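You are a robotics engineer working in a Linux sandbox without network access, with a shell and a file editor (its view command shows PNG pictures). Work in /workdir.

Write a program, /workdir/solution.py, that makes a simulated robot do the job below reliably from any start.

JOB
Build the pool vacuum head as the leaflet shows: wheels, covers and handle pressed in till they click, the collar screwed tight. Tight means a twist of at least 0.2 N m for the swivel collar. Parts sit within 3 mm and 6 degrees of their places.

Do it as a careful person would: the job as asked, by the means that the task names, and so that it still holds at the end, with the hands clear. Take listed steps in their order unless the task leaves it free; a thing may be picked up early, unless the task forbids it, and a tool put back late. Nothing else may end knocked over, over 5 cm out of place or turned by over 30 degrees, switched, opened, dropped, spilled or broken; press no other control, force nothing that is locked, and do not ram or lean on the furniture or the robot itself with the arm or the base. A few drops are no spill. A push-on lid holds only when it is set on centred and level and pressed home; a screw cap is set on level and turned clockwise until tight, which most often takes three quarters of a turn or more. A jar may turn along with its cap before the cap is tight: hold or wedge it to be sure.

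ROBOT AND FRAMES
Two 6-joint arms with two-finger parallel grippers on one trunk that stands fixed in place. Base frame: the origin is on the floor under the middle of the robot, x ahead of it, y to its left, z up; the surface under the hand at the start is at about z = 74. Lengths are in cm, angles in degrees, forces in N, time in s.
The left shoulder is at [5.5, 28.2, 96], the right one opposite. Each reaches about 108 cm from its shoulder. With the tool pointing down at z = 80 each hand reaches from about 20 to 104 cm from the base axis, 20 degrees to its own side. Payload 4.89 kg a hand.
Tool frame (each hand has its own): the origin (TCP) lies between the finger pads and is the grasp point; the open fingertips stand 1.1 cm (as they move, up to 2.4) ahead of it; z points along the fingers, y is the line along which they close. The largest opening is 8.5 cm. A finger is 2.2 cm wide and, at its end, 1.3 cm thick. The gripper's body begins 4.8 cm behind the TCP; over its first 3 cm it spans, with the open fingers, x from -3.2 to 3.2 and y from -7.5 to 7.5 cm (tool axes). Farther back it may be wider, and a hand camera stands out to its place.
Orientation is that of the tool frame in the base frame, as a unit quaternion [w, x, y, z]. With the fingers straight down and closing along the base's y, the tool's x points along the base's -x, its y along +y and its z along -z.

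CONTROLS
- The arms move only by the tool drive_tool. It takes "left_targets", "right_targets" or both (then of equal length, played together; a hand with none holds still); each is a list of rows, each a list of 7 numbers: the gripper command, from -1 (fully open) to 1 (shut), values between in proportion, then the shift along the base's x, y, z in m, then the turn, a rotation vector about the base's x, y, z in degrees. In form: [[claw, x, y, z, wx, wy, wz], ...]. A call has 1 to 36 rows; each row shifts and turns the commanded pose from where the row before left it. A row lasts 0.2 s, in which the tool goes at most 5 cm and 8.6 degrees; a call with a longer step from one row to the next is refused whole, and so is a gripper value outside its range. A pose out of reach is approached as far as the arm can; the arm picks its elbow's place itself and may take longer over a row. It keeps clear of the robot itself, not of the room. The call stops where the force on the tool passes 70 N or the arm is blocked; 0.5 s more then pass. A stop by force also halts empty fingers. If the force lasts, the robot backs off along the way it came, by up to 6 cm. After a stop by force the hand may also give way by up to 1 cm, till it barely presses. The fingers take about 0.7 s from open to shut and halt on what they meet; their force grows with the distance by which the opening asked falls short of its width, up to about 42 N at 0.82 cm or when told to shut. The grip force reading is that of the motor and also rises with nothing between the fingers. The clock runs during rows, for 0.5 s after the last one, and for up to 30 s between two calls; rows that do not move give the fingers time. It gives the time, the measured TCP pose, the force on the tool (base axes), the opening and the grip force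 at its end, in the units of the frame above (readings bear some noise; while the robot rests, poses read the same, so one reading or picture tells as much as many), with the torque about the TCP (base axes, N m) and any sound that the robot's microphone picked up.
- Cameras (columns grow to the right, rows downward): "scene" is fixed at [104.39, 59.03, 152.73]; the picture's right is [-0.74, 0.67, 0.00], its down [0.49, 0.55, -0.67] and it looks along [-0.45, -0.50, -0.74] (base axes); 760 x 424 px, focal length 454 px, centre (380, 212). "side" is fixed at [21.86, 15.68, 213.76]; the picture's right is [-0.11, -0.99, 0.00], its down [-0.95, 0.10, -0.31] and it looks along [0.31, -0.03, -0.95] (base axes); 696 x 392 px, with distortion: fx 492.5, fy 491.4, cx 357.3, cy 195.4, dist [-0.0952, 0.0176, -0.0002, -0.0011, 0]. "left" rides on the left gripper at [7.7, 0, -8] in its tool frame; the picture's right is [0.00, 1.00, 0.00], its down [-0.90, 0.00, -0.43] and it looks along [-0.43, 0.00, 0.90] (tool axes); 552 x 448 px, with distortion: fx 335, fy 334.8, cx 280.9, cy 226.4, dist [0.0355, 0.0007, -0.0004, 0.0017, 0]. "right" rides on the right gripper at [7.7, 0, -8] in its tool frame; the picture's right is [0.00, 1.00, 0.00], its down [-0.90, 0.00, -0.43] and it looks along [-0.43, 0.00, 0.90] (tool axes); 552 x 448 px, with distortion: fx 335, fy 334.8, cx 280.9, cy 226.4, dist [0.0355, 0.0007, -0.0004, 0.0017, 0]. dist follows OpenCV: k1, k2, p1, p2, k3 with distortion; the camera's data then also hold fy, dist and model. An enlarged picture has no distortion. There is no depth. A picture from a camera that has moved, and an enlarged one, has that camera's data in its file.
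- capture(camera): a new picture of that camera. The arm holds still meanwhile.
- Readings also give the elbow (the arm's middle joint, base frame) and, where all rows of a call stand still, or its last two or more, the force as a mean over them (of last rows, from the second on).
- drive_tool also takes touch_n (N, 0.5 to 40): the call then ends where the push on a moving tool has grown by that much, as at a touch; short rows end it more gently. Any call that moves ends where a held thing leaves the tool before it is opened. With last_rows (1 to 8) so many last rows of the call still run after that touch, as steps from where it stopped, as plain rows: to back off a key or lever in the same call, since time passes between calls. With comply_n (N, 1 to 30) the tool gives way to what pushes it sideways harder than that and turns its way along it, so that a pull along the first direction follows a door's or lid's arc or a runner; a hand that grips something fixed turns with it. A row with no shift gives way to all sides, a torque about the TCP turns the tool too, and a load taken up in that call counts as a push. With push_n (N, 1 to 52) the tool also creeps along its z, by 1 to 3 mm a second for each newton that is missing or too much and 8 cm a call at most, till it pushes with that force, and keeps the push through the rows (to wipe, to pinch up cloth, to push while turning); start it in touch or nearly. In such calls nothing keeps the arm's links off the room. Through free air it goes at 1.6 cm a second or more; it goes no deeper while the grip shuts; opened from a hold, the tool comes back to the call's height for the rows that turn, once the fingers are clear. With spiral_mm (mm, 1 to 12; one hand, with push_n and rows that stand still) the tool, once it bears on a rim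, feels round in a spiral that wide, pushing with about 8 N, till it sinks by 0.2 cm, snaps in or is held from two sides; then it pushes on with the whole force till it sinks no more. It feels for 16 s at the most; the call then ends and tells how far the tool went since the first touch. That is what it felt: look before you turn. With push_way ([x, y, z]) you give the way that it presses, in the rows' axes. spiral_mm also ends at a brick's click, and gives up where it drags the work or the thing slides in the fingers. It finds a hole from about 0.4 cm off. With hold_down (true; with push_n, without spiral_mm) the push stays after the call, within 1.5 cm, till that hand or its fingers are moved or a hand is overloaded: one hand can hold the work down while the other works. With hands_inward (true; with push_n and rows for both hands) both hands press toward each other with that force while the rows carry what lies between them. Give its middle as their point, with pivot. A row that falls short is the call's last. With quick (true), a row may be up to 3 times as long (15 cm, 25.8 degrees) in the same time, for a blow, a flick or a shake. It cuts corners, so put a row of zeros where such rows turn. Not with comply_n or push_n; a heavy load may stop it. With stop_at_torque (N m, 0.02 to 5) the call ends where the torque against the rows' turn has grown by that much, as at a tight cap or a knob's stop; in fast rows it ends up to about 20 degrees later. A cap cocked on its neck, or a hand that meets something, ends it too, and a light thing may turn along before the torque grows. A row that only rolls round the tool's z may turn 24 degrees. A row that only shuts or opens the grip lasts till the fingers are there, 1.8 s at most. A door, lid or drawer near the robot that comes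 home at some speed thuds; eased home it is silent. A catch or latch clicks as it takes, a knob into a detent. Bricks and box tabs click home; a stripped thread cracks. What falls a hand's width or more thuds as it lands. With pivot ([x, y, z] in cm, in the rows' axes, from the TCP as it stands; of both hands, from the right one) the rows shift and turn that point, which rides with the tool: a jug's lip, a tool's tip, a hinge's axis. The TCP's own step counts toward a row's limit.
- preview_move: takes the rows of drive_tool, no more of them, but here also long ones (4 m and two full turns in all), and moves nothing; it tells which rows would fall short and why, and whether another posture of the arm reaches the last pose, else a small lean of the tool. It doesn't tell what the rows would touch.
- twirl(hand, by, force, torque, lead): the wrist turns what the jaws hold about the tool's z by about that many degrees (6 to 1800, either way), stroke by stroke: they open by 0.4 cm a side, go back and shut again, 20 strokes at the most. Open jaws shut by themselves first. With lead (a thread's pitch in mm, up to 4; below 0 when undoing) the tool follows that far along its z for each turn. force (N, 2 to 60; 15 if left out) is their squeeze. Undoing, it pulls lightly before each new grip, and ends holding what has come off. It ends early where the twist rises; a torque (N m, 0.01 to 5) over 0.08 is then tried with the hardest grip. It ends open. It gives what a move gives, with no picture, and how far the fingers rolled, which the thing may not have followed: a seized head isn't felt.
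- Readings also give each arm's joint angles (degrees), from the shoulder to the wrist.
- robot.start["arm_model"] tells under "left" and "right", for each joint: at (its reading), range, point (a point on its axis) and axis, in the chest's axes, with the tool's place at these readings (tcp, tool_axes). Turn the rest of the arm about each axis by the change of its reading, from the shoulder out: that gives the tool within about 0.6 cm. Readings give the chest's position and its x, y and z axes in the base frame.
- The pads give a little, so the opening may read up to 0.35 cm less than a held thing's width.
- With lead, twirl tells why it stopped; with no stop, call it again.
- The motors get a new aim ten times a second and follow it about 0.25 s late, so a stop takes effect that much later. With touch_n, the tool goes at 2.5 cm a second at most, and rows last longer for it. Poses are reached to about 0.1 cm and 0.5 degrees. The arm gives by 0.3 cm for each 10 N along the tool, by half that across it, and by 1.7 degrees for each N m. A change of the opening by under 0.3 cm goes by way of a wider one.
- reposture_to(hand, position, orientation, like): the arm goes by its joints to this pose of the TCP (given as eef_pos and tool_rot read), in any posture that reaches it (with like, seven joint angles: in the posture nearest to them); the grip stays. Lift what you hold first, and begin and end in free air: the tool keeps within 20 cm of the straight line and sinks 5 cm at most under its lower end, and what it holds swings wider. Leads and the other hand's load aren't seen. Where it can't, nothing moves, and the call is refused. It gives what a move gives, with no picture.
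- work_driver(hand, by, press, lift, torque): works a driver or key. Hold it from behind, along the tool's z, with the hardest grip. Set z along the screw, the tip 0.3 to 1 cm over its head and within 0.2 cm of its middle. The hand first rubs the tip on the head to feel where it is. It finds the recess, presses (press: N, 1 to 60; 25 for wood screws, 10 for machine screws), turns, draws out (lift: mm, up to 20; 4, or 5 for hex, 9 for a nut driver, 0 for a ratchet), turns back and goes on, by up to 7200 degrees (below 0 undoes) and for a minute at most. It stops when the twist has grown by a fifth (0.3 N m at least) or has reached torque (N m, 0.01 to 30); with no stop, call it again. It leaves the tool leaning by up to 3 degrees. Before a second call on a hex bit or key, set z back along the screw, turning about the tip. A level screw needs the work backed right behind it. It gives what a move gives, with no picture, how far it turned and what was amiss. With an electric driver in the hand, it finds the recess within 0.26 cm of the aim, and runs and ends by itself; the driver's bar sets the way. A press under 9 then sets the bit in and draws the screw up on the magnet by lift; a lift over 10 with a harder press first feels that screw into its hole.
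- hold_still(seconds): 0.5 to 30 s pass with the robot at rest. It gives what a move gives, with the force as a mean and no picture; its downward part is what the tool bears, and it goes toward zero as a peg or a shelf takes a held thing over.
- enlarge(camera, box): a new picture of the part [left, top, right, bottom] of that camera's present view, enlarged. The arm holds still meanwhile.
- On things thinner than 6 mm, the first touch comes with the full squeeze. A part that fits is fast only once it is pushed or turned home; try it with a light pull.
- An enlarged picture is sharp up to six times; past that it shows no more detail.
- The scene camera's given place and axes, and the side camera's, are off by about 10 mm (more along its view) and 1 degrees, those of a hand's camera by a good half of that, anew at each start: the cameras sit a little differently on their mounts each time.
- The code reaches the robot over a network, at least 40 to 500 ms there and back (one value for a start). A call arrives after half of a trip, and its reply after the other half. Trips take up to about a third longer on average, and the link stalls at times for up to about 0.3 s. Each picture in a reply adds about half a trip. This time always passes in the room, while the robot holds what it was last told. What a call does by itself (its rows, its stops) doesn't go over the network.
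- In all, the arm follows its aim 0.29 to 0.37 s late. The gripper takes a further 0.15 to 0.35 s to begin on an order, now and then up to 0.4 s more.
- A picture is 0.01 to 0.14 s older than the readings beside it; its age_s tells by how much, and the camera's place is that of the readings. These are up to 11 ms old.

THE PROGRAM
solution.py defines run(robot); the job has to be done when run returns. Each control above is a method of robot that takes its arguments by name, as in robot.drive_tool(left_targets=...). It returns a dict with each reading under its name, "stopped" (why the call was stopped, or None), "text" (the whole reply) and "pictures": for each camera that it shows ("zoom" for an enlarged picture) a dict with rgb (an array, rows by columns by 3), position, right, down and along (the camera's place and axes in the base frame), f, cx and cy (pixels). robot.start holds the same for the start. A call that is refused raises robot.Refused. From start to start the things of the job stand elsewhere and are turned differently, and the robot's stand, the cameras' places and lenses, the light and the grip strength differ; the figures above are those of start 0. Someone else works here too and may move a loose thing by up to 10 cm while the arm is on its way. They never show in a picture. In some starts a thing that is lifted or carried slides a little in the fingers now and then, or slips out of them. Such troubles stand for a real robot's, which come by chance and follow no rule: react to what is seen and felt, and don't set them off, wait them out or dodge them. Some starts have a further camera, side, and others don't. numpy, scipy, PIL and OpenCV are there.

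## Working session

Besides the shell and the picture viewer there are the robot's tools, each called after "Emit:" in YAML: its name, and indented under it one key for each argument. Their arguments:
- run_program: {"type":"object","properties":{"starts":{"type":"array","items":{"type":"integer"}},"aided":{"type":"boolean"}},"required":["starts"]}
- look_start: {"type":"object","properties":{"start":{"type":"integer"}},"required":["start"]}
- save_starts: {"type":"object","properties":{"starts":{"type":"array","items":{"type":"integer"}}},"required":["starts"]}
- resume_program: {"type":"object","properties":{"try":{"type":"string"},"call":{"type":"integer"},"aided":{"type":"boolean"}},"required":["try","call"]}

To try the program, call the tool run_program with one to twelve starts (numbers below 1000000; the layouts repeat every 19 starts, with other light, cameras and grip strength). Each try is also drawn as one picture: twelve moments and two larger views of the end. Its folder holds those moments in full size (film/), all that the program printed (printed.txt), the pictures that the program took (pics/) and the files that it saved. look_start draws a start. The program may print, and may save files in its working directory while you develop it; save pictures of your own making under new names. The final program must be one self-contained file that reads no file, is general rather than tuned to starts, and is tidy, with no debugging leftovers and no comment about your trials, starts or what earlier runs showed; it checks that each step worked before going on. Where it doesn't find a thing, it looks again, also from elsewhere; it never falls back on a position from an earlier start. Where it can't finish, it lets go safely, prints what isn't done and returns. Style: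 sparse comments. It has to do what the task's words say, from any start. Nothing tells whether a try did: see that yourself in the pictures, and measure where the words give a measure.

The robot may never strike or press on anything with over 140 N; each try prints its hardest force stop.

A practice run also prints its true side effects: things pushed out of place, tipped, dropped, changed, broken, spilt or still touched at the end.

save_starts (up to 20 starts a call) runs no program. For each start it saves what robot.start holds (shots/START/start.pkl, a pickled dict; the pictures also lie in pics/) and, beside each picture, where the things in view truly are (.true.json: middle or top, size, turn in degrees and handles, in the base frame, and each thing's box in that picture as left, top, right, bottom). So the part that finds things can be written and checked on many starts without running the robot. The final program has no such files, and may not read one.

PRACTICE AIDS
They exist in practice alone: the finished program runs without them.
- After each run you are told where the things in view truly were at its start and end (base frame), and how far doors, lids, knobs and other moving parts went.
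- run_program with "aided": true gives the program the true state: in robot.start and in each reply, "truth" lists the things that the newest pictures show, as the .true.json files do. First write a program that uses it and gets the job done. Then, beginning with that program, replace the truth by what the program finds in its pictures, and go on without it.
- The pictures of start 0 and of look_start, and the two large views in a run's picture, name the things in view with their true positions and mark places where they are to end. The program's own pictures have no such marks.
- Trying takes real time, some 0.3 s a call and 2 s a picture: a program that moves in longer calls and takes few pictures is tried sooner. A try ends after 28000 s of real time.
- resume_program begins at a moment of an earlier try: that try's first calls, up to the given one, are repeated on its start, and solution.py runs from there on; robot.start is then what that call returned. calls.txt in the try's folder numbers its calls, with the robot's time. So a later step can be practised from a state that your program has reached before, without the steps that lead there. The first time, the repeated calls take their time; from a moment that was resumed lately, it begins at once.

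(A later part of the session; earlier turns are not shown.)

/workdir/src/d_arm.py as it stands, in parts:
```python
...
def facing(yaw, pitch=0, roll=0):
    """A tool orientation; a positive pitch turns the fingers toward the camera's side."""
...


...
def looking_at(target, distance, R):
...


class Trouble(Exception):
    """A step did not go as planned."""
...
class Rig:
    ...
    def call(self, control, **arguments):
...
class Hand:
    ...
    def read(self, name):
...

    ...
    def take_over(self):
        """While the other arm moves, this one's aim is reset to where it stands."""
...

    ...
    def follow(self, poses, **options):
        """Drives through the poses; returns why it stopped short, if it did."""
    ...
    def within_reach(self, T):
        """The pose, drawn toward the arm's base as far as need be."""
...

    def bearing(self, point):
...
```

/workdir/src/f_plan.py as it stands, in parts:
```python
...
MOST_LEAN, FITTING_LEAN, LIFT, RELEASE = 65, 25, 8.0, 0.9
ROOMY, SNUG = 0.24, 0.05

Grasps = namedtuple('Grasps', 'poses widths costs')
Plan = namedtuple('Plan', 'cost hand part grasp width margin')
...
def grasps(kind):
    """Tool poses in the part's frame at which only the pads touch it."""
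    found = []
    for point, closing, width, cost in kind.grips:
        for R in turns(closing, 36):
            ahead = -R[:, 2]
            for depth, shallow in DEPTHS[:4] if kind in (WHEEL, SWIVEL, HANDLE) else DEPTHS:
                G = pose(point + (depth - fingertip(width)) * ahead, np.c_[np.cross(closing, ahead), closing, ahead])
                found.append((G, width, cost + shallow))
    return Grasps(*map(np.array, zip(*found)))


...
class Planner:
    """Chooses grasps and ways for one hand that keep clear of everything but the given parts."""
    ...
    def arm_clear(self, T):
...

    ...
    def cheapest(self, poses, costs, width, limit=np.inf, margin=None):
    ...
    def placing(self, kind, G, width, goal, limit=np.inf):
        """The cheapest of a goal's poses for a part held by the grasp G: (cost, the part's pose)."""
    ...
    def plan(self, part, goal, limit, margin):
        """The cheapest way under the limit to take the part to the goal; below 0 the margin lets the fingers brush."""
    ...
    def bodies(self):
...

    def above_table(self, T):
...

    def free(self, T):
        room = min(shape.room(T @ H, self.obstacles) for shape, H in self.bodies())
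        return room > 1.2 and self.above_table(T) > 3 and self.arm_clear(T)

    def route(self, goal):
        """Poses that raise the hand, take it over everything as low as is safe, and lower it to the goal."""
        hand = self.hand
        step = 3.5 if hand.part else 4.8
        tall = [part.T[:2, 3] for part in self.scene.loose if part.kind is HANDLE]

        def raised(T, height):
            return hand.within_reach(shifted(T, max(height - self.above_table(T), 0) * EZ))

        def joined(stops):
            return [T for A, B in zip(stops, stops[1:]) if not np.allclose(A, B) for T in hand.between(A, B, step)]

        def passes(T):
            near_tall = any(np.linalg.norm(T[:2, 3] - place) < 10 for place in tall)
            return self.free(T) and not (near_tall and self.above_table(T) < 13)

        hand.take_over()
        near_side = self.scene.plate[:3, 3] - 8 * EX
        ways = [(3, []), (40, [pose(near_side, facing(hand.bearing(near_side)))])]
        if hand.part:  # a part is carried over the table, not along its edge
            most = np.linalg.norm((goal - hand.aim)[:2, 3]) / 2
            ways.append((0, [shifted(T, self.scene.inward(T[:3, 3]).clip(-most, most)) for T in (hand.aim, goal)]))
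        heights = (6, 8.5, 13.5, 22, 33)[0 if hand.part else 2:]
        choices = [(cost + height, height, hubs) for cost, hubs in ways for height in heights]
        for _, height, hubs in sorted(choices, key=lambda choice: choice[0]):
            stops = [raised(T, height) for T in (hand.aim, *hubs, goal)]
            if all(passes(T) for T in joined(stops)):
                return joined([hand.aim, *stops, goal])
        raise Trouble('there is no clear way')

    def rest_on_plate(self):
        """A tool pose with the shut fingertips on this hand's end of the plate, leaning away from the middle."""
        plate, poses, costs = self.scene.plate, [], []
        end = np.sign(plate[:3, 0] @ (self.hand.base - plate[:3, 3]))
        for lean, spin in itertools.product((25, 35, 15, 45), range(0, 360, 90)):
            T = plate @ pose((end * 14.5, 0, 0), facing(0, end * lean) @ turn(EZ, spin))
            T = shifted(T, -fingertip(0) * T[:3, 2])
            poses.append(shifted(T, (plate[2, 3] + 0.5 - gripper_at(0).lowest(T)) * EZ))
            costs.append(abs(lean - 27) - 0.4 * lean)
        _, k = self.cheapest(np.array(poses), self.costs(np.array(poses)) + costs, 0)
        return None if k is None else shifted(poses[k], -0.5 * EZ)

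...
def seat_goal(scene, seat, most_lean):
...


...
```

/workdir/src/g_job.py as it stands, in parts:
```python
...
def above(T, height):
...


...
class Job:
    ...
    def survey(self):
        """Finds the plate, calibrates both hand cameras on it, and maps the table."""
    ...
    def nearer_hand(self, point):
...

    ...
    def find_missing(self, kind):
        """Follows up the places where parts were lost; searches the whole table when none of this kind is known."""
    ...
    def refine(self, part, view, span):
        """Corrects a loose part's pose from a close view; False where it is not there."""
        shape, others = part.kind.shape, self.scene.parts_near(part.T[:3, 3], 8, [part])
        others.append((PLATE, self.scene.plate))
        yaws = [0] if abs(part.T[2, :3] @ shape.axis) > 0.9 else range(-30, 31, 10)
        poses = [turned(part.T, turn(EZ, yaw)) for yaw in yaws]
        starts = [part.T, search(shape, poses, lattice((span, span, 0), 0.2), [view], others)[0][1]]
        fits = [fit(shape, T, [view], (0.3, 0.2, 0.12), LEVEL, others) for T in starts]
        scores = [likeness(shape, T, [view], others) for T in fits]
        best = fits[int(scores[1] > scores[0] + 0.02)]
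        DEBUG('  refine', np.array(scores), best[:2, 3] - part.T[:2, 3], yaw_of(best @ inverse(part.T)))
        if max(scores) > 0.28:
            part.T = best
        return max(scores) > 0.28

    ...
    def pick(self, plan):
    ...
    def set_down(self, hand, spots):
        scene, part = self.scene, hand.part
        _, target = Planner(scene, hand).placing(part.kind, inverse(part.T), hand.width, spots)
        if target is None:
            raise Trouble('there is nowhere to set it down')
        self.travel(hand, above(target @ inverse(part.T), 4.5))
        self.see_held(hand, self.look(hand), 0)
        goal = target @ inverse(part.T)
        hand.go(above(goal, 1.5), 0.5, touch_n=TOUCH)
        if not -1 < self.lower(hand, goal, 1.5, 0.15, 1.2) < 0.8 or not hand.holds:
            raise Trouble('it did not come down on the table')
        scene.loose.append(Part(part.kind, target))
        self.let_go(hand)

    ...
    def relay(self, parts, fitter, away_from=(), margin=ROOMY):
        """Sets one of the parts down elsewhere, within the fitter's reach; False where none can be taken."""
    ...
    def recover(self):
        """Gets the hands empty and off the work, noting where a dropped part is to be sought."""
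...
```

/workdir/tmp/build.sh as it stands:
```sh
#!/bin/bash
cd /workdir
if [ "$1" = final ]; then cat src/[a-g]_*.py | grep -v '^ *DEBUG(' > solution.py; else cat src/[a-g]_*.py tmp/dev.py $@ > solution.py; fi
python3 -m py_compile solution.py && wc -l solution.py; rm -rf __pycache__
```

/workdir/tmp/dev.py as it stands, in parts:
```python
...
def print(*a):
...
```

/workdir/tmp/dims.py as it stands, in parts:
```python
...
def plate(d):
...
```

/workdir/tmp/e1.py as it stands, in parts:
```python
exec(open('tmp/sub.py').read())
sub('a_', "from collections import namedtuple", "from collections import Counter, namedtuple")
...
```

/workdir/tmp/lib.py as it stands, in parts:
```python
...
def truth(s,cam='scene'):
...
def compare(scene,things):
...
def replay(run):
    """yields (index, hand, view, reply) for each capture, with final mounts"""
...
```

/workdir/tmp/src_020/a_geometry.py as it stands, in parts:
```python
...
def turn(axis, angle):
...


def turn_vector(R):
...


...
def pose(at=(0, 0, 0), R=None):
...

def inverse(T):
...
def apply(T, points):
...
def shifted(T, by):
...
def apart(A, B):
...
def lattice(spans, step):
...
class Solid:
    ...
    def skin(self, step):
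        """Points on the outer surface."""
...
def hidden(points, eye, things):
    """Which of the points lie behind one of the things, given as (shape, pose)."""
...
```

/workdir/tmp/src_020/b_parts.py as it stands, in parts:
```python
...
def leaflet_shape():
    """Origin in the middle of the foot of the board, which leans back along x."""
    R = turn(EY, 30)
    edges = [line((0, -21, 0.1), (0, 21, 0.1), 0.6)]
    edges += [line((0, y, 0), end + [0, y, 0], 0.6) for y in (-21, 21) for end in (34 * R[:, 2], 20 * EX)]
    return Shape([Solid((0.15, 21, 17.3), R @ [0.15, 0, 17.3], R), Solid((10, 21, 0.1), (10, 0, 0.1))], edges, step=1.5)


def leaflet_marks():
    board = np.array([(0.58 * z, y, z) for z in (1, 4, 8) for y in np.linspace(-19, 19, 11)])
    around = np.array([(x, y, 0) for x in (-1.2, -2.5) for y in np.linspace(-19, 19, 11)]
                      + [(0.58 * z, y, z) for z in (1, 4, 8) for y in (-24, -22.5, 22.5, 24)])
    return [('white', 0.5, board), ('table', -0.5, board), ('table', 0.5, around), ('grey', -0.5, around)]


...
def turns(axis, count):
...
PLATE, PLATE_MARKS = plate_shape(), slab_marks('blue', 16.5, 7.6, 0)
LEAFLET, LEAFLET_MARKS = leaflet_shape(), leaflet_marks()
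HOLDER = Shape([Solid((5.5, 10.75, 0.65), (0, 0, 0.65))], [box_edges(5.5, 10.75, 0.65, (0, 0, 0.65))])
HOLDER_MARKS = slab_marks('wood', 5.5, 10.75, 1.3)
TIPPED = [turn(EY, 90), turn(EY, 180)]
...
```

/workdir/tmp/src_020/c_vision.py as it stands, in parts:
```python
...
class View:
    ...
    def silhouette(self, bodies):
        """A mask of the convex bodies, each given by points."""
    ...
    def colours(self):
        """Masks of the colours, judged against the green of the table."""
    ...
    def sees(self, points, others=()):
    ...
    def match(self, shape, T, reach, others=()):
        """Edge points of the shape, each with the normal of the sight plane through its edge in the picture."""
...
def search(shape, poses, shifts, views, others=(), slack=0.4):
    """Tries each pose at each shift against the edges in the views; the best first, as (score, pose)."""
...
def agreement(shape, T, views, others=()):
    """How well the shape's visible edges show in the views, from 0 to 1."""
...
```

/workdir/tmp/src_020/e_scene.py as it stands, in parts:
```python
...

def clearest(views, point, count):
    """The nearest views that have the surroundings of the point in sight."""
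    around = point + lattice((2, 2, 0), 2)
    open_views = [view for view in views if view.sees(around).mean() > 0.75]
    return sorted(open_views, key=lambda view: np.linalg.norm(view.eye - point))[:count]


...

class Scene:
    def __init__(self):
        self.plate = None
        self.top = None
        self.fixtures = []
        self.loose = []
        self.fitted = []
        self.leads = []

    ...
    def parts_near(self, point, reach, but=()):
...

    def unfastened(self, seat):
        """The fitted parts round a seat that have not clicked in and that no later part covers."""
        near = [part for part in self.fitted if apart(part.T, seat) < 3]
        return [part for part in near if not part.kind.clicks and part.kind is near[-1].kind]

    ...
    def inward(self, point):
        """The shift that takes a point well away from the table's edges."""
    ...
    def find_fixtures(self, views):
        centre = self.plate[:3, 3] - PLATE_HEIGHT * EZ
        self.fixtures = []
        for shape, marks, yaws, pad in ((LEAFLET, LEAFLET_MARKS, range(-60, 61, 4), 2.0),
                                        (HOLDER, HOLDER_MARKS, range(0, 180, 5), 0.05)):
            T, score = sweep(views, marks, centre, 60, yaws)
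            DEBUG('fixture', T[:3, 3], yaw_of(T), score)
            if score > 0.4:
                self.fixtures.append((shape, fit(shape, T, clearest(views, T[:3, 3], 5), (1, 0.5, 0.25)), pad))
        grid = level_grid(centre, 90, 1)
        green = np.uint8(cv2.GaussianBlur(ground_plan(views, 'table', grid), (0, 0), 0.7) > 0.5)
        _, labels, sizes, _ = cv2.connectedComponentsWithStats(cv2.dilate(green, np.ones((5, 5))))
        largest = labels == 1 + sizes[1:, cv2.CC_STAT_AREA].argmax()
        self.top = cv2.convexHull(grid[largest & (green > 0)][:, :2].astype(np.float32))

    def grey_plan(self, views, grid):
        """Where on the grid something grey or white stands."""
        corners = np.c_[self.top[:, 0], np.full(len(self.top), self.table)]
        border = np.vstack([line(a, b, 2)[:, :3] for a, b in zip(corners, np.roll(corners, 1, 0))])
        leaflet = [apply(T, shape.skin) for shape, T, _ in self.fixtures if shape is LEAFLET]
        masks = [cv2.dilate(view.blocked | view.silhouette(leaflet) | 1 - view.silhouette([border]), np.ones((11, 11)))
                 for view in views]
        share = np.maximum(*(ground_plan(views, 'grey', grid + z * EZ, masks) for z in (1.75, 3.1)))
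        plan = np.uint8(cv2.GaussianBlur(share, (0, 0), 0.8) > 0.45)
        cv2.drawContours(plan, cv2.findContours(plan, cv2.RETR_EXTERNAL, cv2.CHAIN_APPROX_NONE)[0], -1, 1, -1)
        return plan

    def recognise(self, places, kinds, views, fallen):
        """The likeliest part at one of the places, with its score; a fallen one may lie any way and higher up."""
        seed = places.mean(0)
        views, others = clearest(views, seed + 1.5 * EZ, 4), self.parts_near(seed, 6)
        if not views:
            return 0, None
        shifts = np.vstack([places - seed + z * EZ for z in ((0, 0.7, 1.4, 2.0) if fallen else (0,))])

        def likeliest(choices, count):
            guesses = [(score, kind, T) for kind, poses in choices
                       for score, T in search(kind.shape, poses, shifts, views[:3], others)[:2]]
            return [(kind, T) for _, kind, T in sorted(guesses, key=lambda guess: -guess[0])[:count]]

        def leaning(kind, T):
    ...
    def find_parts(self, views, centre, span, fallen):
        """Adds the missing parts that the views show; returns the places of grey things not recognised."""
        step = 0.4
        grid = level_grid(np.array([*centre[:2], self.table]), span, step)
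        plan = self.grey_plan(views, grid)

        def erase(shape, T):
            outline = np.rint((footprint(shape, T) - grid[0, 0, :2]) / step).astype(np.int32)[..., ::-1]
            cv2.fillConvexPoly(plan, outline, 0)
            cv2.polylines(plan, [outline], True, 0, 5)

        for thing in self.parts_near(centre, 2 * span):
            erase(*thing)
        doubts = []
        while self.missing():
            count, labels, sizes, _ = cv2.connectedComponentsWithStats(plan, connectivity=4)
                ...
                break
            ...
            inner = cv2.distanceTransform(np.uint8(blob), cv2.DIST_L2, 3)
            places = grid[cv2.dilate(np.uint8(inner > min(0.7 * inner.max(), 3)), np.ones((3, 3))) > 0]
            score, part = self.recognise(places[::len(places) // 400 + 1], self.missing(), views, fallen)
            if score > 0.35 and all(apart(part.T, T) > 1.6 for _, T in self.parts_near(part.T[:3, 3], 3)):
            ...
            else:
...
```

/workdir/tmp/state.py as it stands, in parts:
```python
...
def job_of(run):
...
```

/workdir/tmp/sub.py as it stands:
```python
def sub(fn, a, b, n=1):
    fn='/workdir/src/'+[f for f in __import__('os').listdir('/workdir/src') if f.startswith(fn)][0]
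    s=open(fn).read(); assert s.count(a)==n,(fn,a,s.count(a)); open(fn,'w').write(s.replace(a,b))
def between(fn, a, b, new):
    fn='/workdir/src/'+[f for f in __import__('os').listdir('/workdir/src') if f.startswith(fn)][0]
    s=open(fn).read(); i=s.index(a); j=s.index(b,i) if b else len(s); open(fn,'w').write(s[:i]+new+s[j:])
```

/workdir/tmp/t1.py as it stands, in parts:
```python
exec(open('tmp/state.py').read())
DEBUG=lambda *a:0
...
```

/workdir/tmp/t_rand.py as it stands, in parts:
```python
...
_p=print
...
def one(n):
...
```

```bash
cd /workdir; cat tmp/ex9.py; cat > tmp/e.py <<'EOF'
exec(open('tmp/sub.py').read())
# leaflet
sub('b', "    R = turn(EY, 30)\n", "    R = turn(EY, 26)\n")
sub('b', "(0.58 * z, y, z)", "(0.5 * z, y, z)", 2)
sub('b', "LEAFLET, LEAFLET_MARKS = leaflet_shape(), leaflet_marks()\n", "LEAFLET, LEAFLET_MARKS = leaflet_shape(), leaflet_marks()\nLEAFLET_PADS = np.minimum(0.4 + 0.15 * LEAFLET.skin[:, 2], 2)\n")
sub('e', "range(-60, 61, 4), 2.0),", "range(-60, 61, 4), LEAFLET_PADS),")
# recognition
between('e', "def clearest(", "class Scene:", '''def clearest(views, point, count, others=()):
    """The nearest views that have the surroundings of the point in sight, those with nothing before it first."""
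    around = point + lattice((2, 2, 0), 2)
    open_views = [view for view in views if view.sees(around).mean() > 0.75]
    return sorted(open_views, key=lambda view: np.linalg.norm(view.eye - point)
                  + 30 * hidden(around, view.eye, others).mean())[:count]


def likeness(shape, T, views, others):
    """How well edges and colour bear out a part: grey within its outline, and no unexplained grey just outside."""
    inside, outside = [], []
    for view in views:
        mask = view.silhouette(apply(T, skin) for skin in shape.skins)
        rim = cv2.dilate(mask, np.ones((13, 13))) > cv2.dilate(mask, np.ones((5, 5)))
        known = view.silhouette(apply(U, skin) for other, U in others if other is not PLATE for skin in other.skins)
        inside.append(view.colours['grey'][mask > view.blocked])
        outside.append(view.colours['grey'][rim > view.blocked | known])
    inside, outside = (np.r_[np.concatenate(flags), 0].mean() for flags in (inside, outside))
    return agreement(shape, T, views, others) * min(2.5 * inside, 1) * (1 - 0.7 * outside)


''')
sub('e', """    def unfastened(self, seat):""", """    def leaflets(self):
        return [(shape, T) for shape, T, _ in self.fixtures if shape is LEAFLET]

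    def unfastened(self, seat):""")
sub('e', "        leaflet = [apply(T, shape.skin) for shape, T, _ in self.fixtures if shape is LEAFLET]\n", "        leaflet = [apply(T, shape.skin) for shape, T in self.leaflets()]\n")
sub('e', """        seed = places.mean(0)
        views, others = clearest(views, seed + 1.5 * EZ, 4), self.parts_near(seed, 6)
""", """        seed = places.mean(0)
        others = self.parts_near(seed, 6) + self.leaflets()
        views = clearest(views, seed + 1.5 * EZ, 4, others)
""")
sub('e', """            places = grid[cv2.dilate(np.uint8(inner > min(0.7 * inner.max(), 3)), np.ones((3, 3))) > 0]
""", """            spread = np.ones((9, 9) if fallen else (3, 3))
            places = grid[cv2.dilate(np.uint8(inner > min(0.7 * inner.max(), 3)), spread) > 0]
""")
sub('g', "        others.append((PLATE, self.scene.plate))\n", "        others += [(PLATE, self.scene.plate), *self.scene.leaflets()]\n")
sub('f', """        found = []
        for yaw in (0, -75, 75, -40, 40):
            poses = [looking_at(target, distance + extra, facing(self.hand.bearing(target) + yaw, pitch))
                     for extra in (0, 10) for pitch in (0, -15, -30)]
            found += [T for T in poses if self.above_table(T) > 13 and self.free(T)][:1]
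        return found
""", """        found, tall = [], [(part.kind.shape, part.T) for part in self.scene.loose if part.kind is HANDLE]
        for yaw in (0, -75, 75, -40, 40):
            poses = [looking_at(target, distance + extra, facing(self.hand.bearing(target) + yaw, pitch))
                     for extra in (0, 10) for pitch in (0, -15, -30)]
            found += [T for T in poses if self.above_table(T) > 13 and self.free(T)][:1]
        return sorted(found, key=lambda T: hidden(target + lattice((1, 1, 0), 1), apply(T, CAMERA_AT), tall).any())
""")
EOF
python3 tmp/e.py; cat > tmp/t_re.py <<'EOF'
exec(open('tmp/state.py').read())
_D=DEBUG
for run in sys.argv[1:]:
    DEBUG=lambda *a:0
    j,log=job_of(run); sc=j.scene; s=int(run.split('start')[1]); n=[i for i,(n,k,r) in enumerate(log) if n=='capture'][15]
    tr=truth(s); P=[t for t in tr if 'plate' in t['name']][0]
    sc.plate=pose([*P['centre'][:2],sc.plate[2,3]],turn(EZ,P['yaw']))
    V=[mk() for i,h,mk,r in replay(run) if i<=n]
    sc.loose,sc.fitted=[],[]; t=time.time(); sc.find_fixtures(V); d=sc.find_parts(V,sc.plate[:3,3]+8*EX,60,False)
    print(run,len(V),len(sc.loose),'doubts',len(d),'%.0fs'%(time.time()-t),end=' '); compare(sc,tr)
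EOF
python3 tmp/t_re.py 025_start20{22,23,24,25,26,27} > tmp/o1.txt & python3 tmp/t_re.py 025_start20{28,29,30,31,32,33} > tmp/o2.txt; wait; cat tmp/o1.txt tmp/o2.txt | sed -E 's/ [a-z]+:0\.[012][0-9]\/-?[0-3]\b//g' | cut -c1-300
```

```text
_RNG = np.random.default_rng(int(_time.time() * 1e3) % 2 ** 31)
def topple(self, kind, rest):
    sc = self.scene; part = [p for p in sc.loose if p.kind is kind][0]
    hand = self.nearer_hand(part.T[:3, 3])
    if kind is HANDLE:
        plan = self.cheapest([part], lambda _: seat_goal(sc, kind.seats[0], 65)); hand = plan.hand
        self.pick(plan); a = _RNG.uniform(0, 360)
        hand.go(turned(above(hand.aim, _RNG.uniform(2, 6)), turn(turn(EZ, a) @ EX, 8)), 2)
        hand.grip(hand.width + 2); hand.drive([np.zeros(6)] * 5); hand.grip(0)
    else:
        g = table_goal(sc, part, hand, [part.T[:3, 3]])
        g = g._replace(rests=np.array([kind.rests[rest]]), rest_costs=np.zeros(1), frame_costs=g.frame_costs + _RNG.uniform(0, 30, len(g.frames)))
        plan = self.cheapest([part], lambda _: g); self.pick(plan); self.set_down(plan.hand, g)
        sc.lose(sc.loose[-1])
    r = self.rig.call('capture', camera='scene')
    DEBUG('DROP', kind.name, [(t['centre'], t['yaw'], t['tilt']) for t in r.get('truth') or [] if t['name'].endswith(kind.name)])
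def build(self):
    self.survey()
    for kind in (SWIVEL, HANDLE):
        try: topple(self, kind, 1)
        except Trouble as t: print('topple', t)
        self.recover()
        for _ in range(7):
            if self.scene.open_seats(kind):
                try: self.advance(kind)
                except Trouble as trouble:
                    print(f'{kind.name}: {str(trouble)[:70]}'); self.recover()
Job.build = build
025_start2022 16 13 doubts 0 6s
025_start2023 16 13 doubts 0 5s handle:0.07/-6
025_start2024 16 13 doubts 0 5s
025_start2025 16 13 doubts 0 5s
025_start2026 16 13 doubts 0 6s handle:0.17/7 BAD(handle [-0.1  0.1 -0. ] tilt 0 true 0)
025_start2027 16 13 doubts 0 5s
025_start2028 16 13 doubts 0 5s
025_start2029 16 13 doubts 0 5s
025_start2030 16 13 doubts 0 5s
025_start2031 16 13 doubts 1 5s
025_start2032 16 13 doubts 1 6s
025_start2033 16 13 doubts 0 6s
```

```bash
cd /workdir; cat > tmp/e.py <<'EOF'
exec(open('tmp/sub.py').read())
between('f', "    def free(self, T):", "    def rest_on_plate(self):", '''    def free(self, T):
        room = min(shape.room(T @ H, self.obstacles) for shape, H in self.bodies())
        return room > 1.2 and self.arm_clear(T)

    def raised(self, T, height):
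        return self.hand.within_reach(shifted(T, max(height - self.above_table(T), 0) * EZ))

    def joined(self, stops):
        step = CARRYING_STEP if self.hand.part else 4.8
        return [T for A, B in zip(stops, stops[1:]) if not np.allclose(A, B) for T in self.hand.between(A, B, step)]

    def exposure(self, T):
        """The risk of a carried part's fall from T: it grows with the height and toward the table's edges."""
        return self.above_table(T) + np.square(self.scene.inward(T[:3, 3])).sum() / 20

    def over_everything(self, track, limit):
        """The track with each pose raised as little as is safe, and what that costs; infinite past the limit."""
        levels, heights, cost = CARRYING_LEVELS if self.hand.part else CARRYING_LEVELS[-3:], [], 0
        for T in track:
            heights.append(next((height for height in levels if self.free(self.raised(T, height))), np.inf))
            cost += self.exposure(self.raised(T, heights[-1])) if heights[-1] < np.inf else np.inf
            if cost >= limit:
                return np.inf, None
        track = [self.raised(T, max(heights[max(k - 1, 0):k + 2])) for k, T in enumerate(track)]
        return cost if all(self.free(T) for T in track) else np.inf, track

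    def route(self, goal):
        """Poses that take the hand to the goal: an empty one well above the parts, a carried part low and inland."""
        hand = self.hand
        hand.take_over()
        ways = [[]]
        if hand.part:
            most = np.linalg.norm((goal - hand.aim)[:2, 3]) / 2
            direct = [hand.aim] + self.joined([hand.aim, goal])
            ways.append([shifted(T, self.scene.inward(T[:3, 3]).clip(-most, most)) for T in (hand.aim, goal)])
            ways += [[shifted(T, 9 * R @ EX)] for T in (direct[len(direct) // 2], hand.aim) for R in turns(EZ, 6)]
        near_side = self.scene.plate[:3, 3] - 8 * EX
        for choices in (ways, [[pose(near_side, facing(hand.bearing(near_side)))]]):
            best = np.inf, None
            for hubs in choices:
                track = [hand.aim] + self.joined([hand.aim, *hubs, goal])
                best = min(best, self.over_everything(track, best[0]), key=lambda choice: choice[0])
            if best[0] < np.inf:
                return self.joined([hand.aim, *best[1], goal])
        raise Trouble('there is no clear way')

''')
sub('f', "ROOMY, SNUG = 0.24, 0.05\n", "ROOMY, SNUG = 0.24, 0.05\nCARRYING_LEVELS, CARRYING_STEP = (2, 3, 4, 5, 6, 8.5, 13.5, 22, 33), 2.5\n")
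sub('g', "above(target @ inverse(part.T), 4.5))", "above(target @ inverse(part.T), 3))")
EOF
python3 tmp/e.py; cat > tmp/e2.py <<'EOF'
import sys
sys.argv=['x']; exec(open('tmp/t_rand.py').read())
_route=Planner.route; ST=[]
def route(s,g):
    t=time.time(); r=_route(s,g)
    if s.hand.part and r: ST.append((s.hand.part.kind.name,len(r),np.mean([s.above_table(T) for T in r]),max(s.above_table(T) for T in r),time.time()-t))
    elif r: ST.append(('empty',len(r),0,0,time.time()-t))
    return r
Planner.route=route
for n in range(0,19,2): one(n)
for k in ['empty']+[k.name for k in KINDS]:
    a=np.array([x[1:] for x in ST if x[0]==k]); _p(k,len(a),a.mean(0).round(2),a.max(0).round(2))
EOF
python3 tmp/e2.py
```

```text
0 OK {} 12s
2 OK {} 12s
4 OK {} 11s
6 OK {'Rwhe': 1} 13s
8 OK {} 10s
10 OK {'Rcov': 1} 12s
12 OK {} 11s
14 OK {} 14s
16 OK {'Rhan': 1} 16s
18 OK {'Rwhe': 3, 'Rhan': 1} 25s
empty 234 [11.58  0.    0.    0.03] [21.    0.    0.    0.05]
wheel 44 [18.8   3.41  4.86  0.72] [35.    5.21  8.5   1.41]
weight 40 [16.88  3.73  5.15  0.71] [29.    4.83  6.    1.29]
cover 21 [17.14  3.86  5.29  0.82] [26.    4.68  6.    1.51]
swivel 10 [13.9   3.74  5.2   0.55] [21.    4.44  6.    0.79]
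collar 10 [14.5   5.16  8.5   0.73] [19.    6.2   8.5   0.93]
handle 12 [18.5   3.9   6.54  0.61] [23.    4.79  7.25  0.79]
```

```bash
cd /workdir; cat > tmp/ex11.py <<'EOF'

_RNG = np.random.default_rng(int(_time.time() * 1e3) % 2 ** 31)
_CONDS = {'A': ((6, 8.5, 13.5, 22, 33), 3.5), 'B': ((2, 3, 4, 5, 6, 8.5, 13.5, 22, 33), 2.5), 'C': ((3.5, 5, 6, 8.5, 13.5, 22, 33), 2.5),
          'D': ((2, 3, 4, 5, 6, 8.5, 13.5, 22, 33), 1.2), 'E': ((3.5, 5, 6, 8.5, 13.5, 22, 33), 1.2)}
def _things(self):
    r = self.rig.call('capture', camera='scene'); return [(t['name'], np.array(t['centre'])) for t in r['truth']]
def one_drop(self, cond):
    global CARRYING_LEVELS, CARRYING_STEP
    sc = self.scene
    CARRYING_LEVELS, CARRYING_STEP = _CONDS['B']
    self.find_missing(WHEEL)
    wheels = [p for p in sc.loose if p.kind is WHEEL]; part = wheels[_RNG.integers(len(wheels))]
    seat = max([WHEEL.seats[k] for k in _RNG.integers(4, size=2)], key=lambda s: apart(sc.plate @ s, part.T))
    goal = seat_goal(sc, seat, 25); plan = self.cheapest([part], lambda _: goal)
    if not plan:
        self.relay([part], self.nearer_hand(part.T[:3, 3])); return False
    self.pick(plan); hand = plan.hand
    _, target = Planner(sc, hand).placing(WHEEL, inverse(hand.part.T), hand.width, goal)
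    if target is None: raise Trouble('no target')
    CARRYING_LEVELS, CARRYING_STEP = _CONDS[cond]
    planner = Planner(sc, hand); path = [hand.aim] + planner.route(above(target, 4.7) @ inverse(hand.part.T))
    CARRYING_LEVELS, CARRYING_STEP = _CONDS['B']
    k = int(_RNG.uniform(0.05, 0.6) * len(path)) + 1; path = path[:k + 11]
    if len(path) > 37: hand.follow(path[1:len(path) - 36]); k -= len(path) - 37; path = path[-37:]
    before = _things(self)
    rows = [np.r_[1 - 2 * (hand.width + 0.2) / WIDEST if k - 1 <= i < k + 3 else 1, (B[:3, 3] - A[:3, 3]) / 100, turn_vector(B[:3, :3] @ A[:3, :3].T)] for i, (A, B) in enumerate(zip(path, path[1:]))]
    self.rig.call('drive_tool', **{hand.side + '_targets': [list(map(float, r)) for r in rows]}); hand.aim = hand.T
    self.rig.call('hold_still', seconds=4); after = _things(self)
    U = path[min(k + 1, len(path) - 1)]; at = (U @ hand.part.T)[:3, 3]; hand.lately = U
    moved = [(n, p.round(1).tolist()) for n, p in after if not any(n == m and np.linalg.norm(p - q) < 0.8 for m, q in before)]
    W = [p for n, p in moved if 'wheel' in n]
    far = max([np.linalg.norm(np.subtract(p, at)[:2]) for p in W], default=-1)
    DEBUG('DROP', cond, 'h', planner.above_table(U), 'far', far, 'gap', hand.gap, 'at', at, moved)
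    return True
def build(self):
    self.survey(); n = int(_RNG.integers(5)); t0 = _time.time(); done = fails = 0
    while done < 25 and fails < 12 and _time.time() - t0 < 2400:
        try:
            ok = one_drop(self, 'ABCDE'[(n + done) % 5]); done += ok; fails += 0.4 * (not ok)
        except SETBACKS as trouble:
            DEBUG('!!', trouble); fails += 1 + 5 * ('none is' in str(trouble))
        self.recover()
    globals()['_LOG'][1:] = [x for x in _LOG[1:] if x[0] != 'capture']
Job.build = build
Job.steps_left = lambda self: []
EOF
tmp/build.sh tmp/ex11.py
```

```text
1889 solution.py
```

Emit:
run_program:
  starts: [2023,2025,2031,2033,2022,2027]
  aided: true

```text
start 2023: the program ran to its end; ended at 846 s after 348 calls; force stops 0; side effects: none; picture: runs/028_start2023/film.png
truly, at the start (base frame, cm): vacuum plate middle [75.4, 0.9, 75.8], turned -90.0 degrees; steel weight middle [70.6, -48.3, 74.9], turned -101.0 degrees; steel weight middle [80.8, -42.7, 74.9], turned -37.0 degrees; steel weight middle [63.0, -39.8, 74.9], turned 109.0 degrees; steel weight middle [89.6, -28.6, 74.9], turned -17.0 degrees; hose swivel middle [93.9, 6.7, 76.0], turned 165.0 degrees; vacuum wheel middle [65.5, 38.5, 76.0], turned -96.0 degrees; vacuum wheel middle [89.0, 13.8, 76.0], turned 158.0 degrees; vacuum wheel middle [63.0, 16.7, 76.0], turned 126.0 degrees; vacuum wheel middle [91.8, -7.6, 76.0], turned 83.0 degrees; weight cover middle [79.6, -23.3, 75.1], turned 60.0 degrees; weight cover middle [98.2, -24.2, 75.1], turned 5.0 degrees; swivel collar middle [69.1, -24.1, 74.9], turned -99.0 degrees; pole handle middle [64.0, 24.1, 79.9], turned -113.0 degrees; parts holder middle [78.8, 26.0, 74.6], turned -90.0 degrees
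truly, at the end (base frame, cm): vacuum plate middle [75.4, 0.9, 75.8], turned -91.0 degrees; steel weight middle [70.6, -48.3, 74.9], turned -101.0 degrees; steel weight middle [80.8, -42.7, 74.9], turned -37.0 degrees; steel weight middle [63.0, -39.8, 74.9], turned 109.0 degrees; steel weight middle [89.6, -28.6, 74.9], turned -17.0 degrees; hose swivel middle [93.9, 6.7, 76.0], turned 165.0 degrees; vacuum wheel middle [69.5, 37.0, 76.0], turned 0.0 degrees; vacuum wheel middle [103.1, -7.9, 75.5], turned -22.0 degrees; vacuum wheel middle [77.9, 0.8, 77.2], turned 130.0 degrees; vacuum wheel middle [99.5, -9.6, 75.5], turned -11.0 degrees; weight cover middle [79.6, -23.3, 75.1], turned 60.0 degrees; weight cover middle [98.2, -24.2, 75.1], turned 5.0 degrees; swivel collar middle [69.1, -24.1, 74.9], turned -99.0 degrees; pole handle middle [64.0, 24.1, 79.9], turned -113.0 degrees
The vacuum head is built.
calls 232 cpu 88 wall 896 t 845.7

start 2025: the program ran to its end; ended at 949 s after 390 calls; force stops 0; side effects: vac wheel0 on the floor; picture: runs/028_start2025/film.png
truly, at the start (base frame, cm): vacuum plate middle [67.6, -9.0, 75.8], turned -88.0 degrees; steel weight middle [58.4, -32.4, 74.9], turned -117.0 degrees; steel weight middle [58.7, -47.6, 74.9], turned 42.0 degrees; steel weight middle [81.1, -10.1, 74.9], turned 116.0 degrees; steel weight middle [67.2, -40.9, 74.9], turned 164.0 degrees; hose swivel middle [87.1, 5.3, 76.0], turned -103.0 degrees; vacuum wheel middle [98.9, 12.3, 76.0], turned -103.0 degrees; vacuum wheel middle [89.9, -3.3, 76.0], turned -26.0 degrees; vacuum wheel middle [60.6, 30.9, 76.0], turned 53.0 degrees; vacuum wheel middle [95.9, 22.2, 76.0], turned 75.0 degrees; weight cover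 middle [65.6, -32.1, 75.1], turned -118.0 degrees; weight cover middle [82.4, -31.2, 75.1], turned -67.0 degrees; swivel collar middle [85.0, -20.1, 74.9], turned -87.0 degrees; pole handle middle [61.1, 12.5, 79.9], turned -73.0 degrees; parts holder middle [73.8, 21.0, 74.6], turned -90.0 degrees
truly, at the end (base frame, cm): vacuum plate middle [67.6, -9.0, 75.8], turned -88.0 degrees; steel weight middle [58.4, -32.4, 74.9], turned -117.0 degrees; steel weight middle [58.7, -47.6, 74.9], turned 42.0 degrees; steel weight middle [81.3, -10.1, 74.9], turned 113.0 degrees; steel weight middle [67.2, -40.9, 74.9], turned 164.0 degrees; hose swivel middle [87.1, 5.3, 76.0], turned -103.0 degrees; vacuum wheel middle [173.7, 22.8, 2.0], turned -92.0 degrees; vacuum wheel middle [77.5, -8.4, 75.5], turned -65.0 degrees; vacuum wheel middle [90.7, 3.9, 75.5], turned 4.0 degrees; vacuum wheel middle [64.1, 13.3, 75.5], turned 3.0 degrees; weight cover middle [65.6, -32.1, 75.1], turned -118.0 degrees; weight cover middle [82.4, -31.2, 75.1], turned -67.0 degrees; swivel collar middle [85.0, -20.1, 74.9], turned -87.0 degrees; pole handle middle [61.1, 12.5, 79.9], turned -73.0 degrees
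The vacuum head is built.
calls 255 cpu 253 wall 1066 t 949.0

start 2031: the program ran to its end; ended at 933 s after 441 calls; force stops 0; side effects: vac wheel0 on the floor; picture: runs/028_start2031/film.png
truly, at the start (base frame, cm): vacuum plate middle [50.6, -3.4, 75.8], turned -88.0 degrees; steel weight middle [46.0, -23.1, 74.9], turned -171.0 degrees; steel weight middle [47.9, -43.1, 74.9], turned 42.0 degrees; steel weight middle [73.0, -35.2, 74.9], turned -92.0 degrees; steel weight middle [64.9, -24.8, 74.9], turned 15.0 degrees; hose swivel middle [76.0, -9.1, 76.0], turned 154.0 degrees; vacuum wheel middle [47.1, 30.0, 76.0], turned -103.0 degrees; vacuum wheel middle [78.9, 14.1, 76.0], turned -64.0 degrees; vacuum wheel middle [64.4, -3.1, 76.0], turned -103.0 degrees; vacuum wheel middle [77.8, 8.0, 76.0], turned -174.0 degrees; weight cover middle [45.7, -32.8, 75.1], turned 180.0 degrees; weight cover middle [76.5, -21.7, 75.1], turned -81.0 degrees; swivel collar middle [64.6, -17.2, 74.9], turned 113.0 degrees; pole handle middle [72.8, -0.5, 79.9], turned -58.0 degrees; parts holder middle [58.8, 21.0, 74.6], turned -90.0 degrees
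truly, at the end (base frame, cm): vacuum plate middle [50.6, -3.4, 75.8], turned -88.0 degrees; steel weight middle [46.0, -23.1, 74.9], turned -171.0 degrees; steel weight middle [47.9, -43.1, 74.9], turned 42.0 degrees; steel weight middle [73.0, -35.2, 74.9], turned -92.0 degrees; steel weight middle [64.9, -24.8, 74.9], turned 15.0 degrees; hose swivel middle [76.0, -9.1, 76.0], turned 154.0 degrees; vacuum wheel middle [11.3, 22.1, 1.5], turned -106.0 degrees; vacuum wheel middle [60.6, 13.4, 75.5], turned 123.0 degrees; vacuum wheel middle [50.3, 19.5, 76.8], turned -73.0 degrees; vacuum wheel middle [67.4, -5.6, 75.5], turned -75.0 degrees; weight cover middle [45.7, -32.8, 75.1], turned 180.0 degrees; weight cover middle [76.5, -21.7, 75.1], turned -81.0 degrees; swivel collar middle [64.6, -17.2, 74.9], turned 113.0 degrees; pole handle middle [72.8, -0.5, 79.9], turned -58.0 degrees
setting down: the wheel slipped out
The vacuum head is built.
calls 291 cpu 140 wall 1049 t 933.0

start 2033: the program ran to its end; ended at 756 s after 374 calls; force stops 0; side effects: none; picture: runs/028_start2033/film.png
truly, at the start (base frame, cm): vacuum plate middle [55.0, 7.2, 75.8], turned -91.0 degrees; steel weight middle [79.5, -6.1, 74.9], turned 128.0 degrees; steel weight middle [71.0, -17.8, 74.9], turned -96.0 degrees; steel weight middle [81.4, -18.5, 74.9], turned 179.0 degrees; steel weight middle [65.9, -15.1, 74.9], turned 20.0 degrees; hose swivel middle [69.8, 22.4, 76.0], turned -139.0 degrees; vacuum wheel middle [77.8, 17.6, 76.0], turned 165.0 degrees; vacuum wheel middle [49.7, 45.7, 76.0], turned 126.0 degrees; vacuum wheel middle [73.0, 2.4, 76.0], turned -178.0 degrees; vacuum wheel middle [86.5, 15.1, 76.0], turned -36.0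 degrees; weight cover middle [61.3, -25.3, 75.1], turned 172.0 degrees; weight cover middle [69.5, -38.5, 75.1], turned -24.0 degrees; swivel collar middle [72.4, 9.7, 74.9], turned -71.0 degrees; pole handle middle [48.9, 29.2, 79.9], turned 121.0 degrees; parts holder middle [63.8, 36.0, 74.6], turned -90.0 degrees
truly, at the end (base frame, cm): vacuum plate middle [55.0, 7.2, 75.8], turned -91.0 degrees; steel weight middle [79.5, -6.1, 74.9], turned 128.0 degrees; steel weight middle [71.0, -17.8, 74.9], turned -96.0 degrees; steel weight middle [81.4, -18.5, 74.9], turned 179.0 degrees; steel weight middle [65.9, -15.1, 74.9], turned 20.0 degrees; hose swivel middle [71.6, 24.1, 76.0], turned -136.0 degrees; vacuum wheel middle [69.7, 20.0, 75.5], turned -47.0 degrees; vacuum wheel middle [66.8, 9.1, 75.5], turned -96.0 degrees; vacuum wheel middle [89.9, -21.3, 76.0], turned -140.0 degrees; vacuum wheel middle [65.6, 21.2, 76.0], turned 90.0 degrees; weight cover middle [61.3, -25.3, 75.1], turned 172.0 degrees; weight cover middle [69.5, -38.5, 75.1], turned -24.0 degrees; swivel collar middle [72.9, 9.6, 74.9], turned -67.0 degrees; pole handle middle [48.9, 29.2, 79.9], turned 121.0 degrees; parts holder middle [63.7, 35.7, 74.6], turned -91.0 degrees
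The vacuum head is built.
calls 236 cpu 75 wall 826 t 756.0

start 2022: the program ran to its end; ended at 1182 s after 573 calls; force stops 0; side effects: none; picture: runs/028_start2022/film.png
truly, at the start (base frame, cm): vacuum plate middle [68.8, -2.8, 75.8], turned -94.0 degrees; steel weight middle [57.8, -25.5, 74.9], turned 129.0 degrees; steel weight middle [56.6, -19.6, 74.9], turned 125.0 degrees; steel weight middle [81.5, -14.8, 74.9], turned -114.0 degrees; steel weight middle [89.9, -26.1, 74.9], turned 60.0 degrees; hose swivel middle [90.5, -0.6, 76.0], turned 146.0 degrees; vacuum wheel middle [58.5, 28.8, 76.0], turned 19.0 degrees; vacuum wheel middle [67.5, 40.0, 76.0], turned -150.0 degrees; vacuum wheel middle [58.4, 18.9, 76.0], turned -120.0 degrees; vacuum wheel middle [88.4, 18.1, 76.0], turned 160.0 degrees; weight cover middle [92.9, -17.7, 75.1], turned 93.0 degrees; weight cover middle [62.8, -44.7, 75.1], turned 172.0 degrees; swivel collar middle [75.2, -28.2, 74.9], turned 129.0 degrees; pole handle middle [94.9, 8.2, 79.9], turned -106.0 degrees; parts holder middle [73.8, 26.0, 74.6], turned -90.0 degrees
truly, at the end (base frame, cm): vacuum plate middle [68.8, -2.8, 75.8], turned -94.0 degrees; steel weight middle [57.8, -25.5, 74.9], turned 129.0 degrees; steel weight middle [56.6, -19.6, 74.9], turned 125.0 degrees; steel weight middle [81.5, -14.8, 74.9], turned -114.0 degrees; steel weight middle [89.9, -26.1, 74.9], turned 60.0 degrees; hose swivel middle [90.5, -0.6, 76.0], turned 146.0 degrees; vacuum wheel middle [71.6, -2.6, 77.4], turned -133.0 degrees; vacuum wheel middle [74.7, -41.8, 76.0], turned 0.0 degrees; vacuum wheel middle [71.4, 2.6, 76.9], turned 173.0 degrees; vacuum wheel middle [72.7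, 31.0, 77.3], turned 138.0 degrees; weight cover middle [92.9, -17.7, 75.1], turned 93.0 degrees; weight cover middle [62.8, -44.7, 75.1], turned 172.0 degrees; swivel collar middle [75.2, -28.2, 74.9], turned 129.0 degrees; pole handle middle [94.9, 8.2, 79.9], turned -106.0 degrees
The vacuum head is built.
calls 369 cpu 146 wall 1343 t 1182.0

start 2027: the program ran to its end; ended at 757 s after 350 calls; force stops 0; side effects: vac wheel3 on the floor; picture: runs/028_start2027/film.png
truly, at the start (base frame, cm): vacuum plate middle [59.2, -7.6, 75.8], turned -91.0 degrees; steel weight middle [62.6, -52.5, 74.9], turned -168.0 degrees; steel weight middle [68.1, -32.9, 74.9], turned -115.0 degrees; steel weight middle [75.5, -27.8, 74.9], turned 113.0 degrees; steel weight middle [75.0, -35.1, 74.9], turned 159.0 degrees; hose swivel middle [80.4, -8.7, 76.0], turned -110.0 degrees; vacuum wheel middle [54.9, 17.4, 76.0], turned -122.0 degrees; vacuum wheel middle [65.1, 32.1, 76.0], turned -178.0 degrees; vacuum wheel middle [73.7, 0.5, 76.0], turned -174.0 degrees; vacuum wheel middle [71.6, 32.7, 76.0], turned -94.0 degrees; weight cover middle [85.1, -29.7, 75.1], turned -131.0 degrees; weight cover middle [82.9, -39.8, 75.1], turned -14.0 degrees; swivel collar middle [87.0, -19.1, 74.9], turned -7.0 degrees; pole handle middle [55.6, 31.5, 79.9], turned 122.0 degrees; parts holder middle [68.8, 21.0, 74.6], turned -90.0 degrees
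truly, at the end (base frame, cm): vacuum plate middle [59.2, -7.6, 75.8], turned -91.0 degrees; steel weight middle [62.6, -52.5, 74.9], turned -168.0 degrees; steel weight middle [68.1, -32.9, 74.9], turned -115.0 degrees; steel weight middle [75.5, -27.8, 74.9], turned 113.0 degrees; steel weight middle [75.0, -35.1, 74.9], turned 159.0 degrees; hose swivel middle [80.4, -8.8, 76.0], turned -110.0 degrees; vacuum wheel middle [80.7, -4.9, 75.5], turned -18.0 degrees; vacuum wheel middle [87.5, 25.6, 76.0], turned -18.0 degrees; vacuum wheel middle [80.8, -35.0, 75.5], turned -19.0 degrees; vacuum wheel middle [145.2, 85.1, 2.0], turned -54.0 degrees; weight cover middle [85.5, -30.0, 75.1], turned -126.0 degrees; weight cover middle [83.0, -40.3, 75.1], turned -11.0 degrees; swivel collar middle [87.0, -19.1, 74.9], turned -7.0 degrees; pole handle middle [55.6, 31.5, 79.9], turned 122.0 degrees
The vacuum head is built.
calls 213 cpu 71 wall 893 t 757.4
```

```bash
cd /workdir; cat > tmp/drops.py <<'EOF'
import glob,re,sys,numpy as np,collections
D=collections.defaultdict(list)
for f in sorted(sum((glob.glob(f'runs/{r}_*/debug.txt') for r in sys.argv[1:]),[])):
    for l in open(f):
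        m=re.match(r'DROP (\w) h ([\d.]+) far ([-\d.]+) gap ([\d.]+)',l)
        if m: D[m[1]].append([float(x) for x in m.groups()[1:]]+[bool(re.search(r', [12]\.\d\]',l)),bool(re.search(r', 76\.0\]',l))])
for c in sorted(D):
    a=np.array(D[c]); print(c,len(a),'h %.1f'%a[:,0].mean(),'floor',int(a[:,3].sum()),'upright',int(a[:,4].sum()),'far',np.sort(a[:,1]).round(0).astype(int).tolist(),'held',int((a[:,2]>3).sum()))
EOF
python3 tmp/drops.py 028; cat runs/028_*/debug.txt | grep '^!!' | cut -c1-60 | sed 's/ call.*//' | sort | uniq -c
```

```text
A 17 h 6.0 floor 2 upright 6 far [-1, -1, 1, 3, 4, 4, 5, 6, 8, 8, 9, 10, 13, 22, 35, 89, 120] held 1
B 18 h 3.7 floor 0 upright 3 far [1, 1, 2, 3, 3, 3, 3, 4, 5, 5, 6, 7, 8, 8, 9, 9, 11, 15] held 0
C 18 h 4.3 floor 0 upright 3 far [-1, 3, 3, 3, 3, 3, 4, 5, 5, 6, 7, 7, 8, 10, 13, 17, 24, 48] held 0
D 16 h 3.1 floor 1 upright 10 far [1, 1, 1, 1, 1, 1, 2, 2, 3, 3, 5, 6, 7, 28, 30, 41] held 0
E 16 h 3.7 floor 0 upright 6 far [-1, 1, 1, 2, 3, 3, 3, 5, 5, 6, 7, 8, 9, 24, 28, 29] held 0
      6 !! The vacuum head is built.
      1 !! it did not come down on the table
     19 !! it is not where it was
      1 !! no target
      1 !! setting down: the wheel slipped out
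      1 !! the fingers did not close on it
      4 !! the fingers have no room round it
      1 !! the fingers met something on the way down
      1 !! the left hand did not get through: stopped in row 10 (lef
      1 !! the left hand did not get through: stopped in row 18 (lef
```

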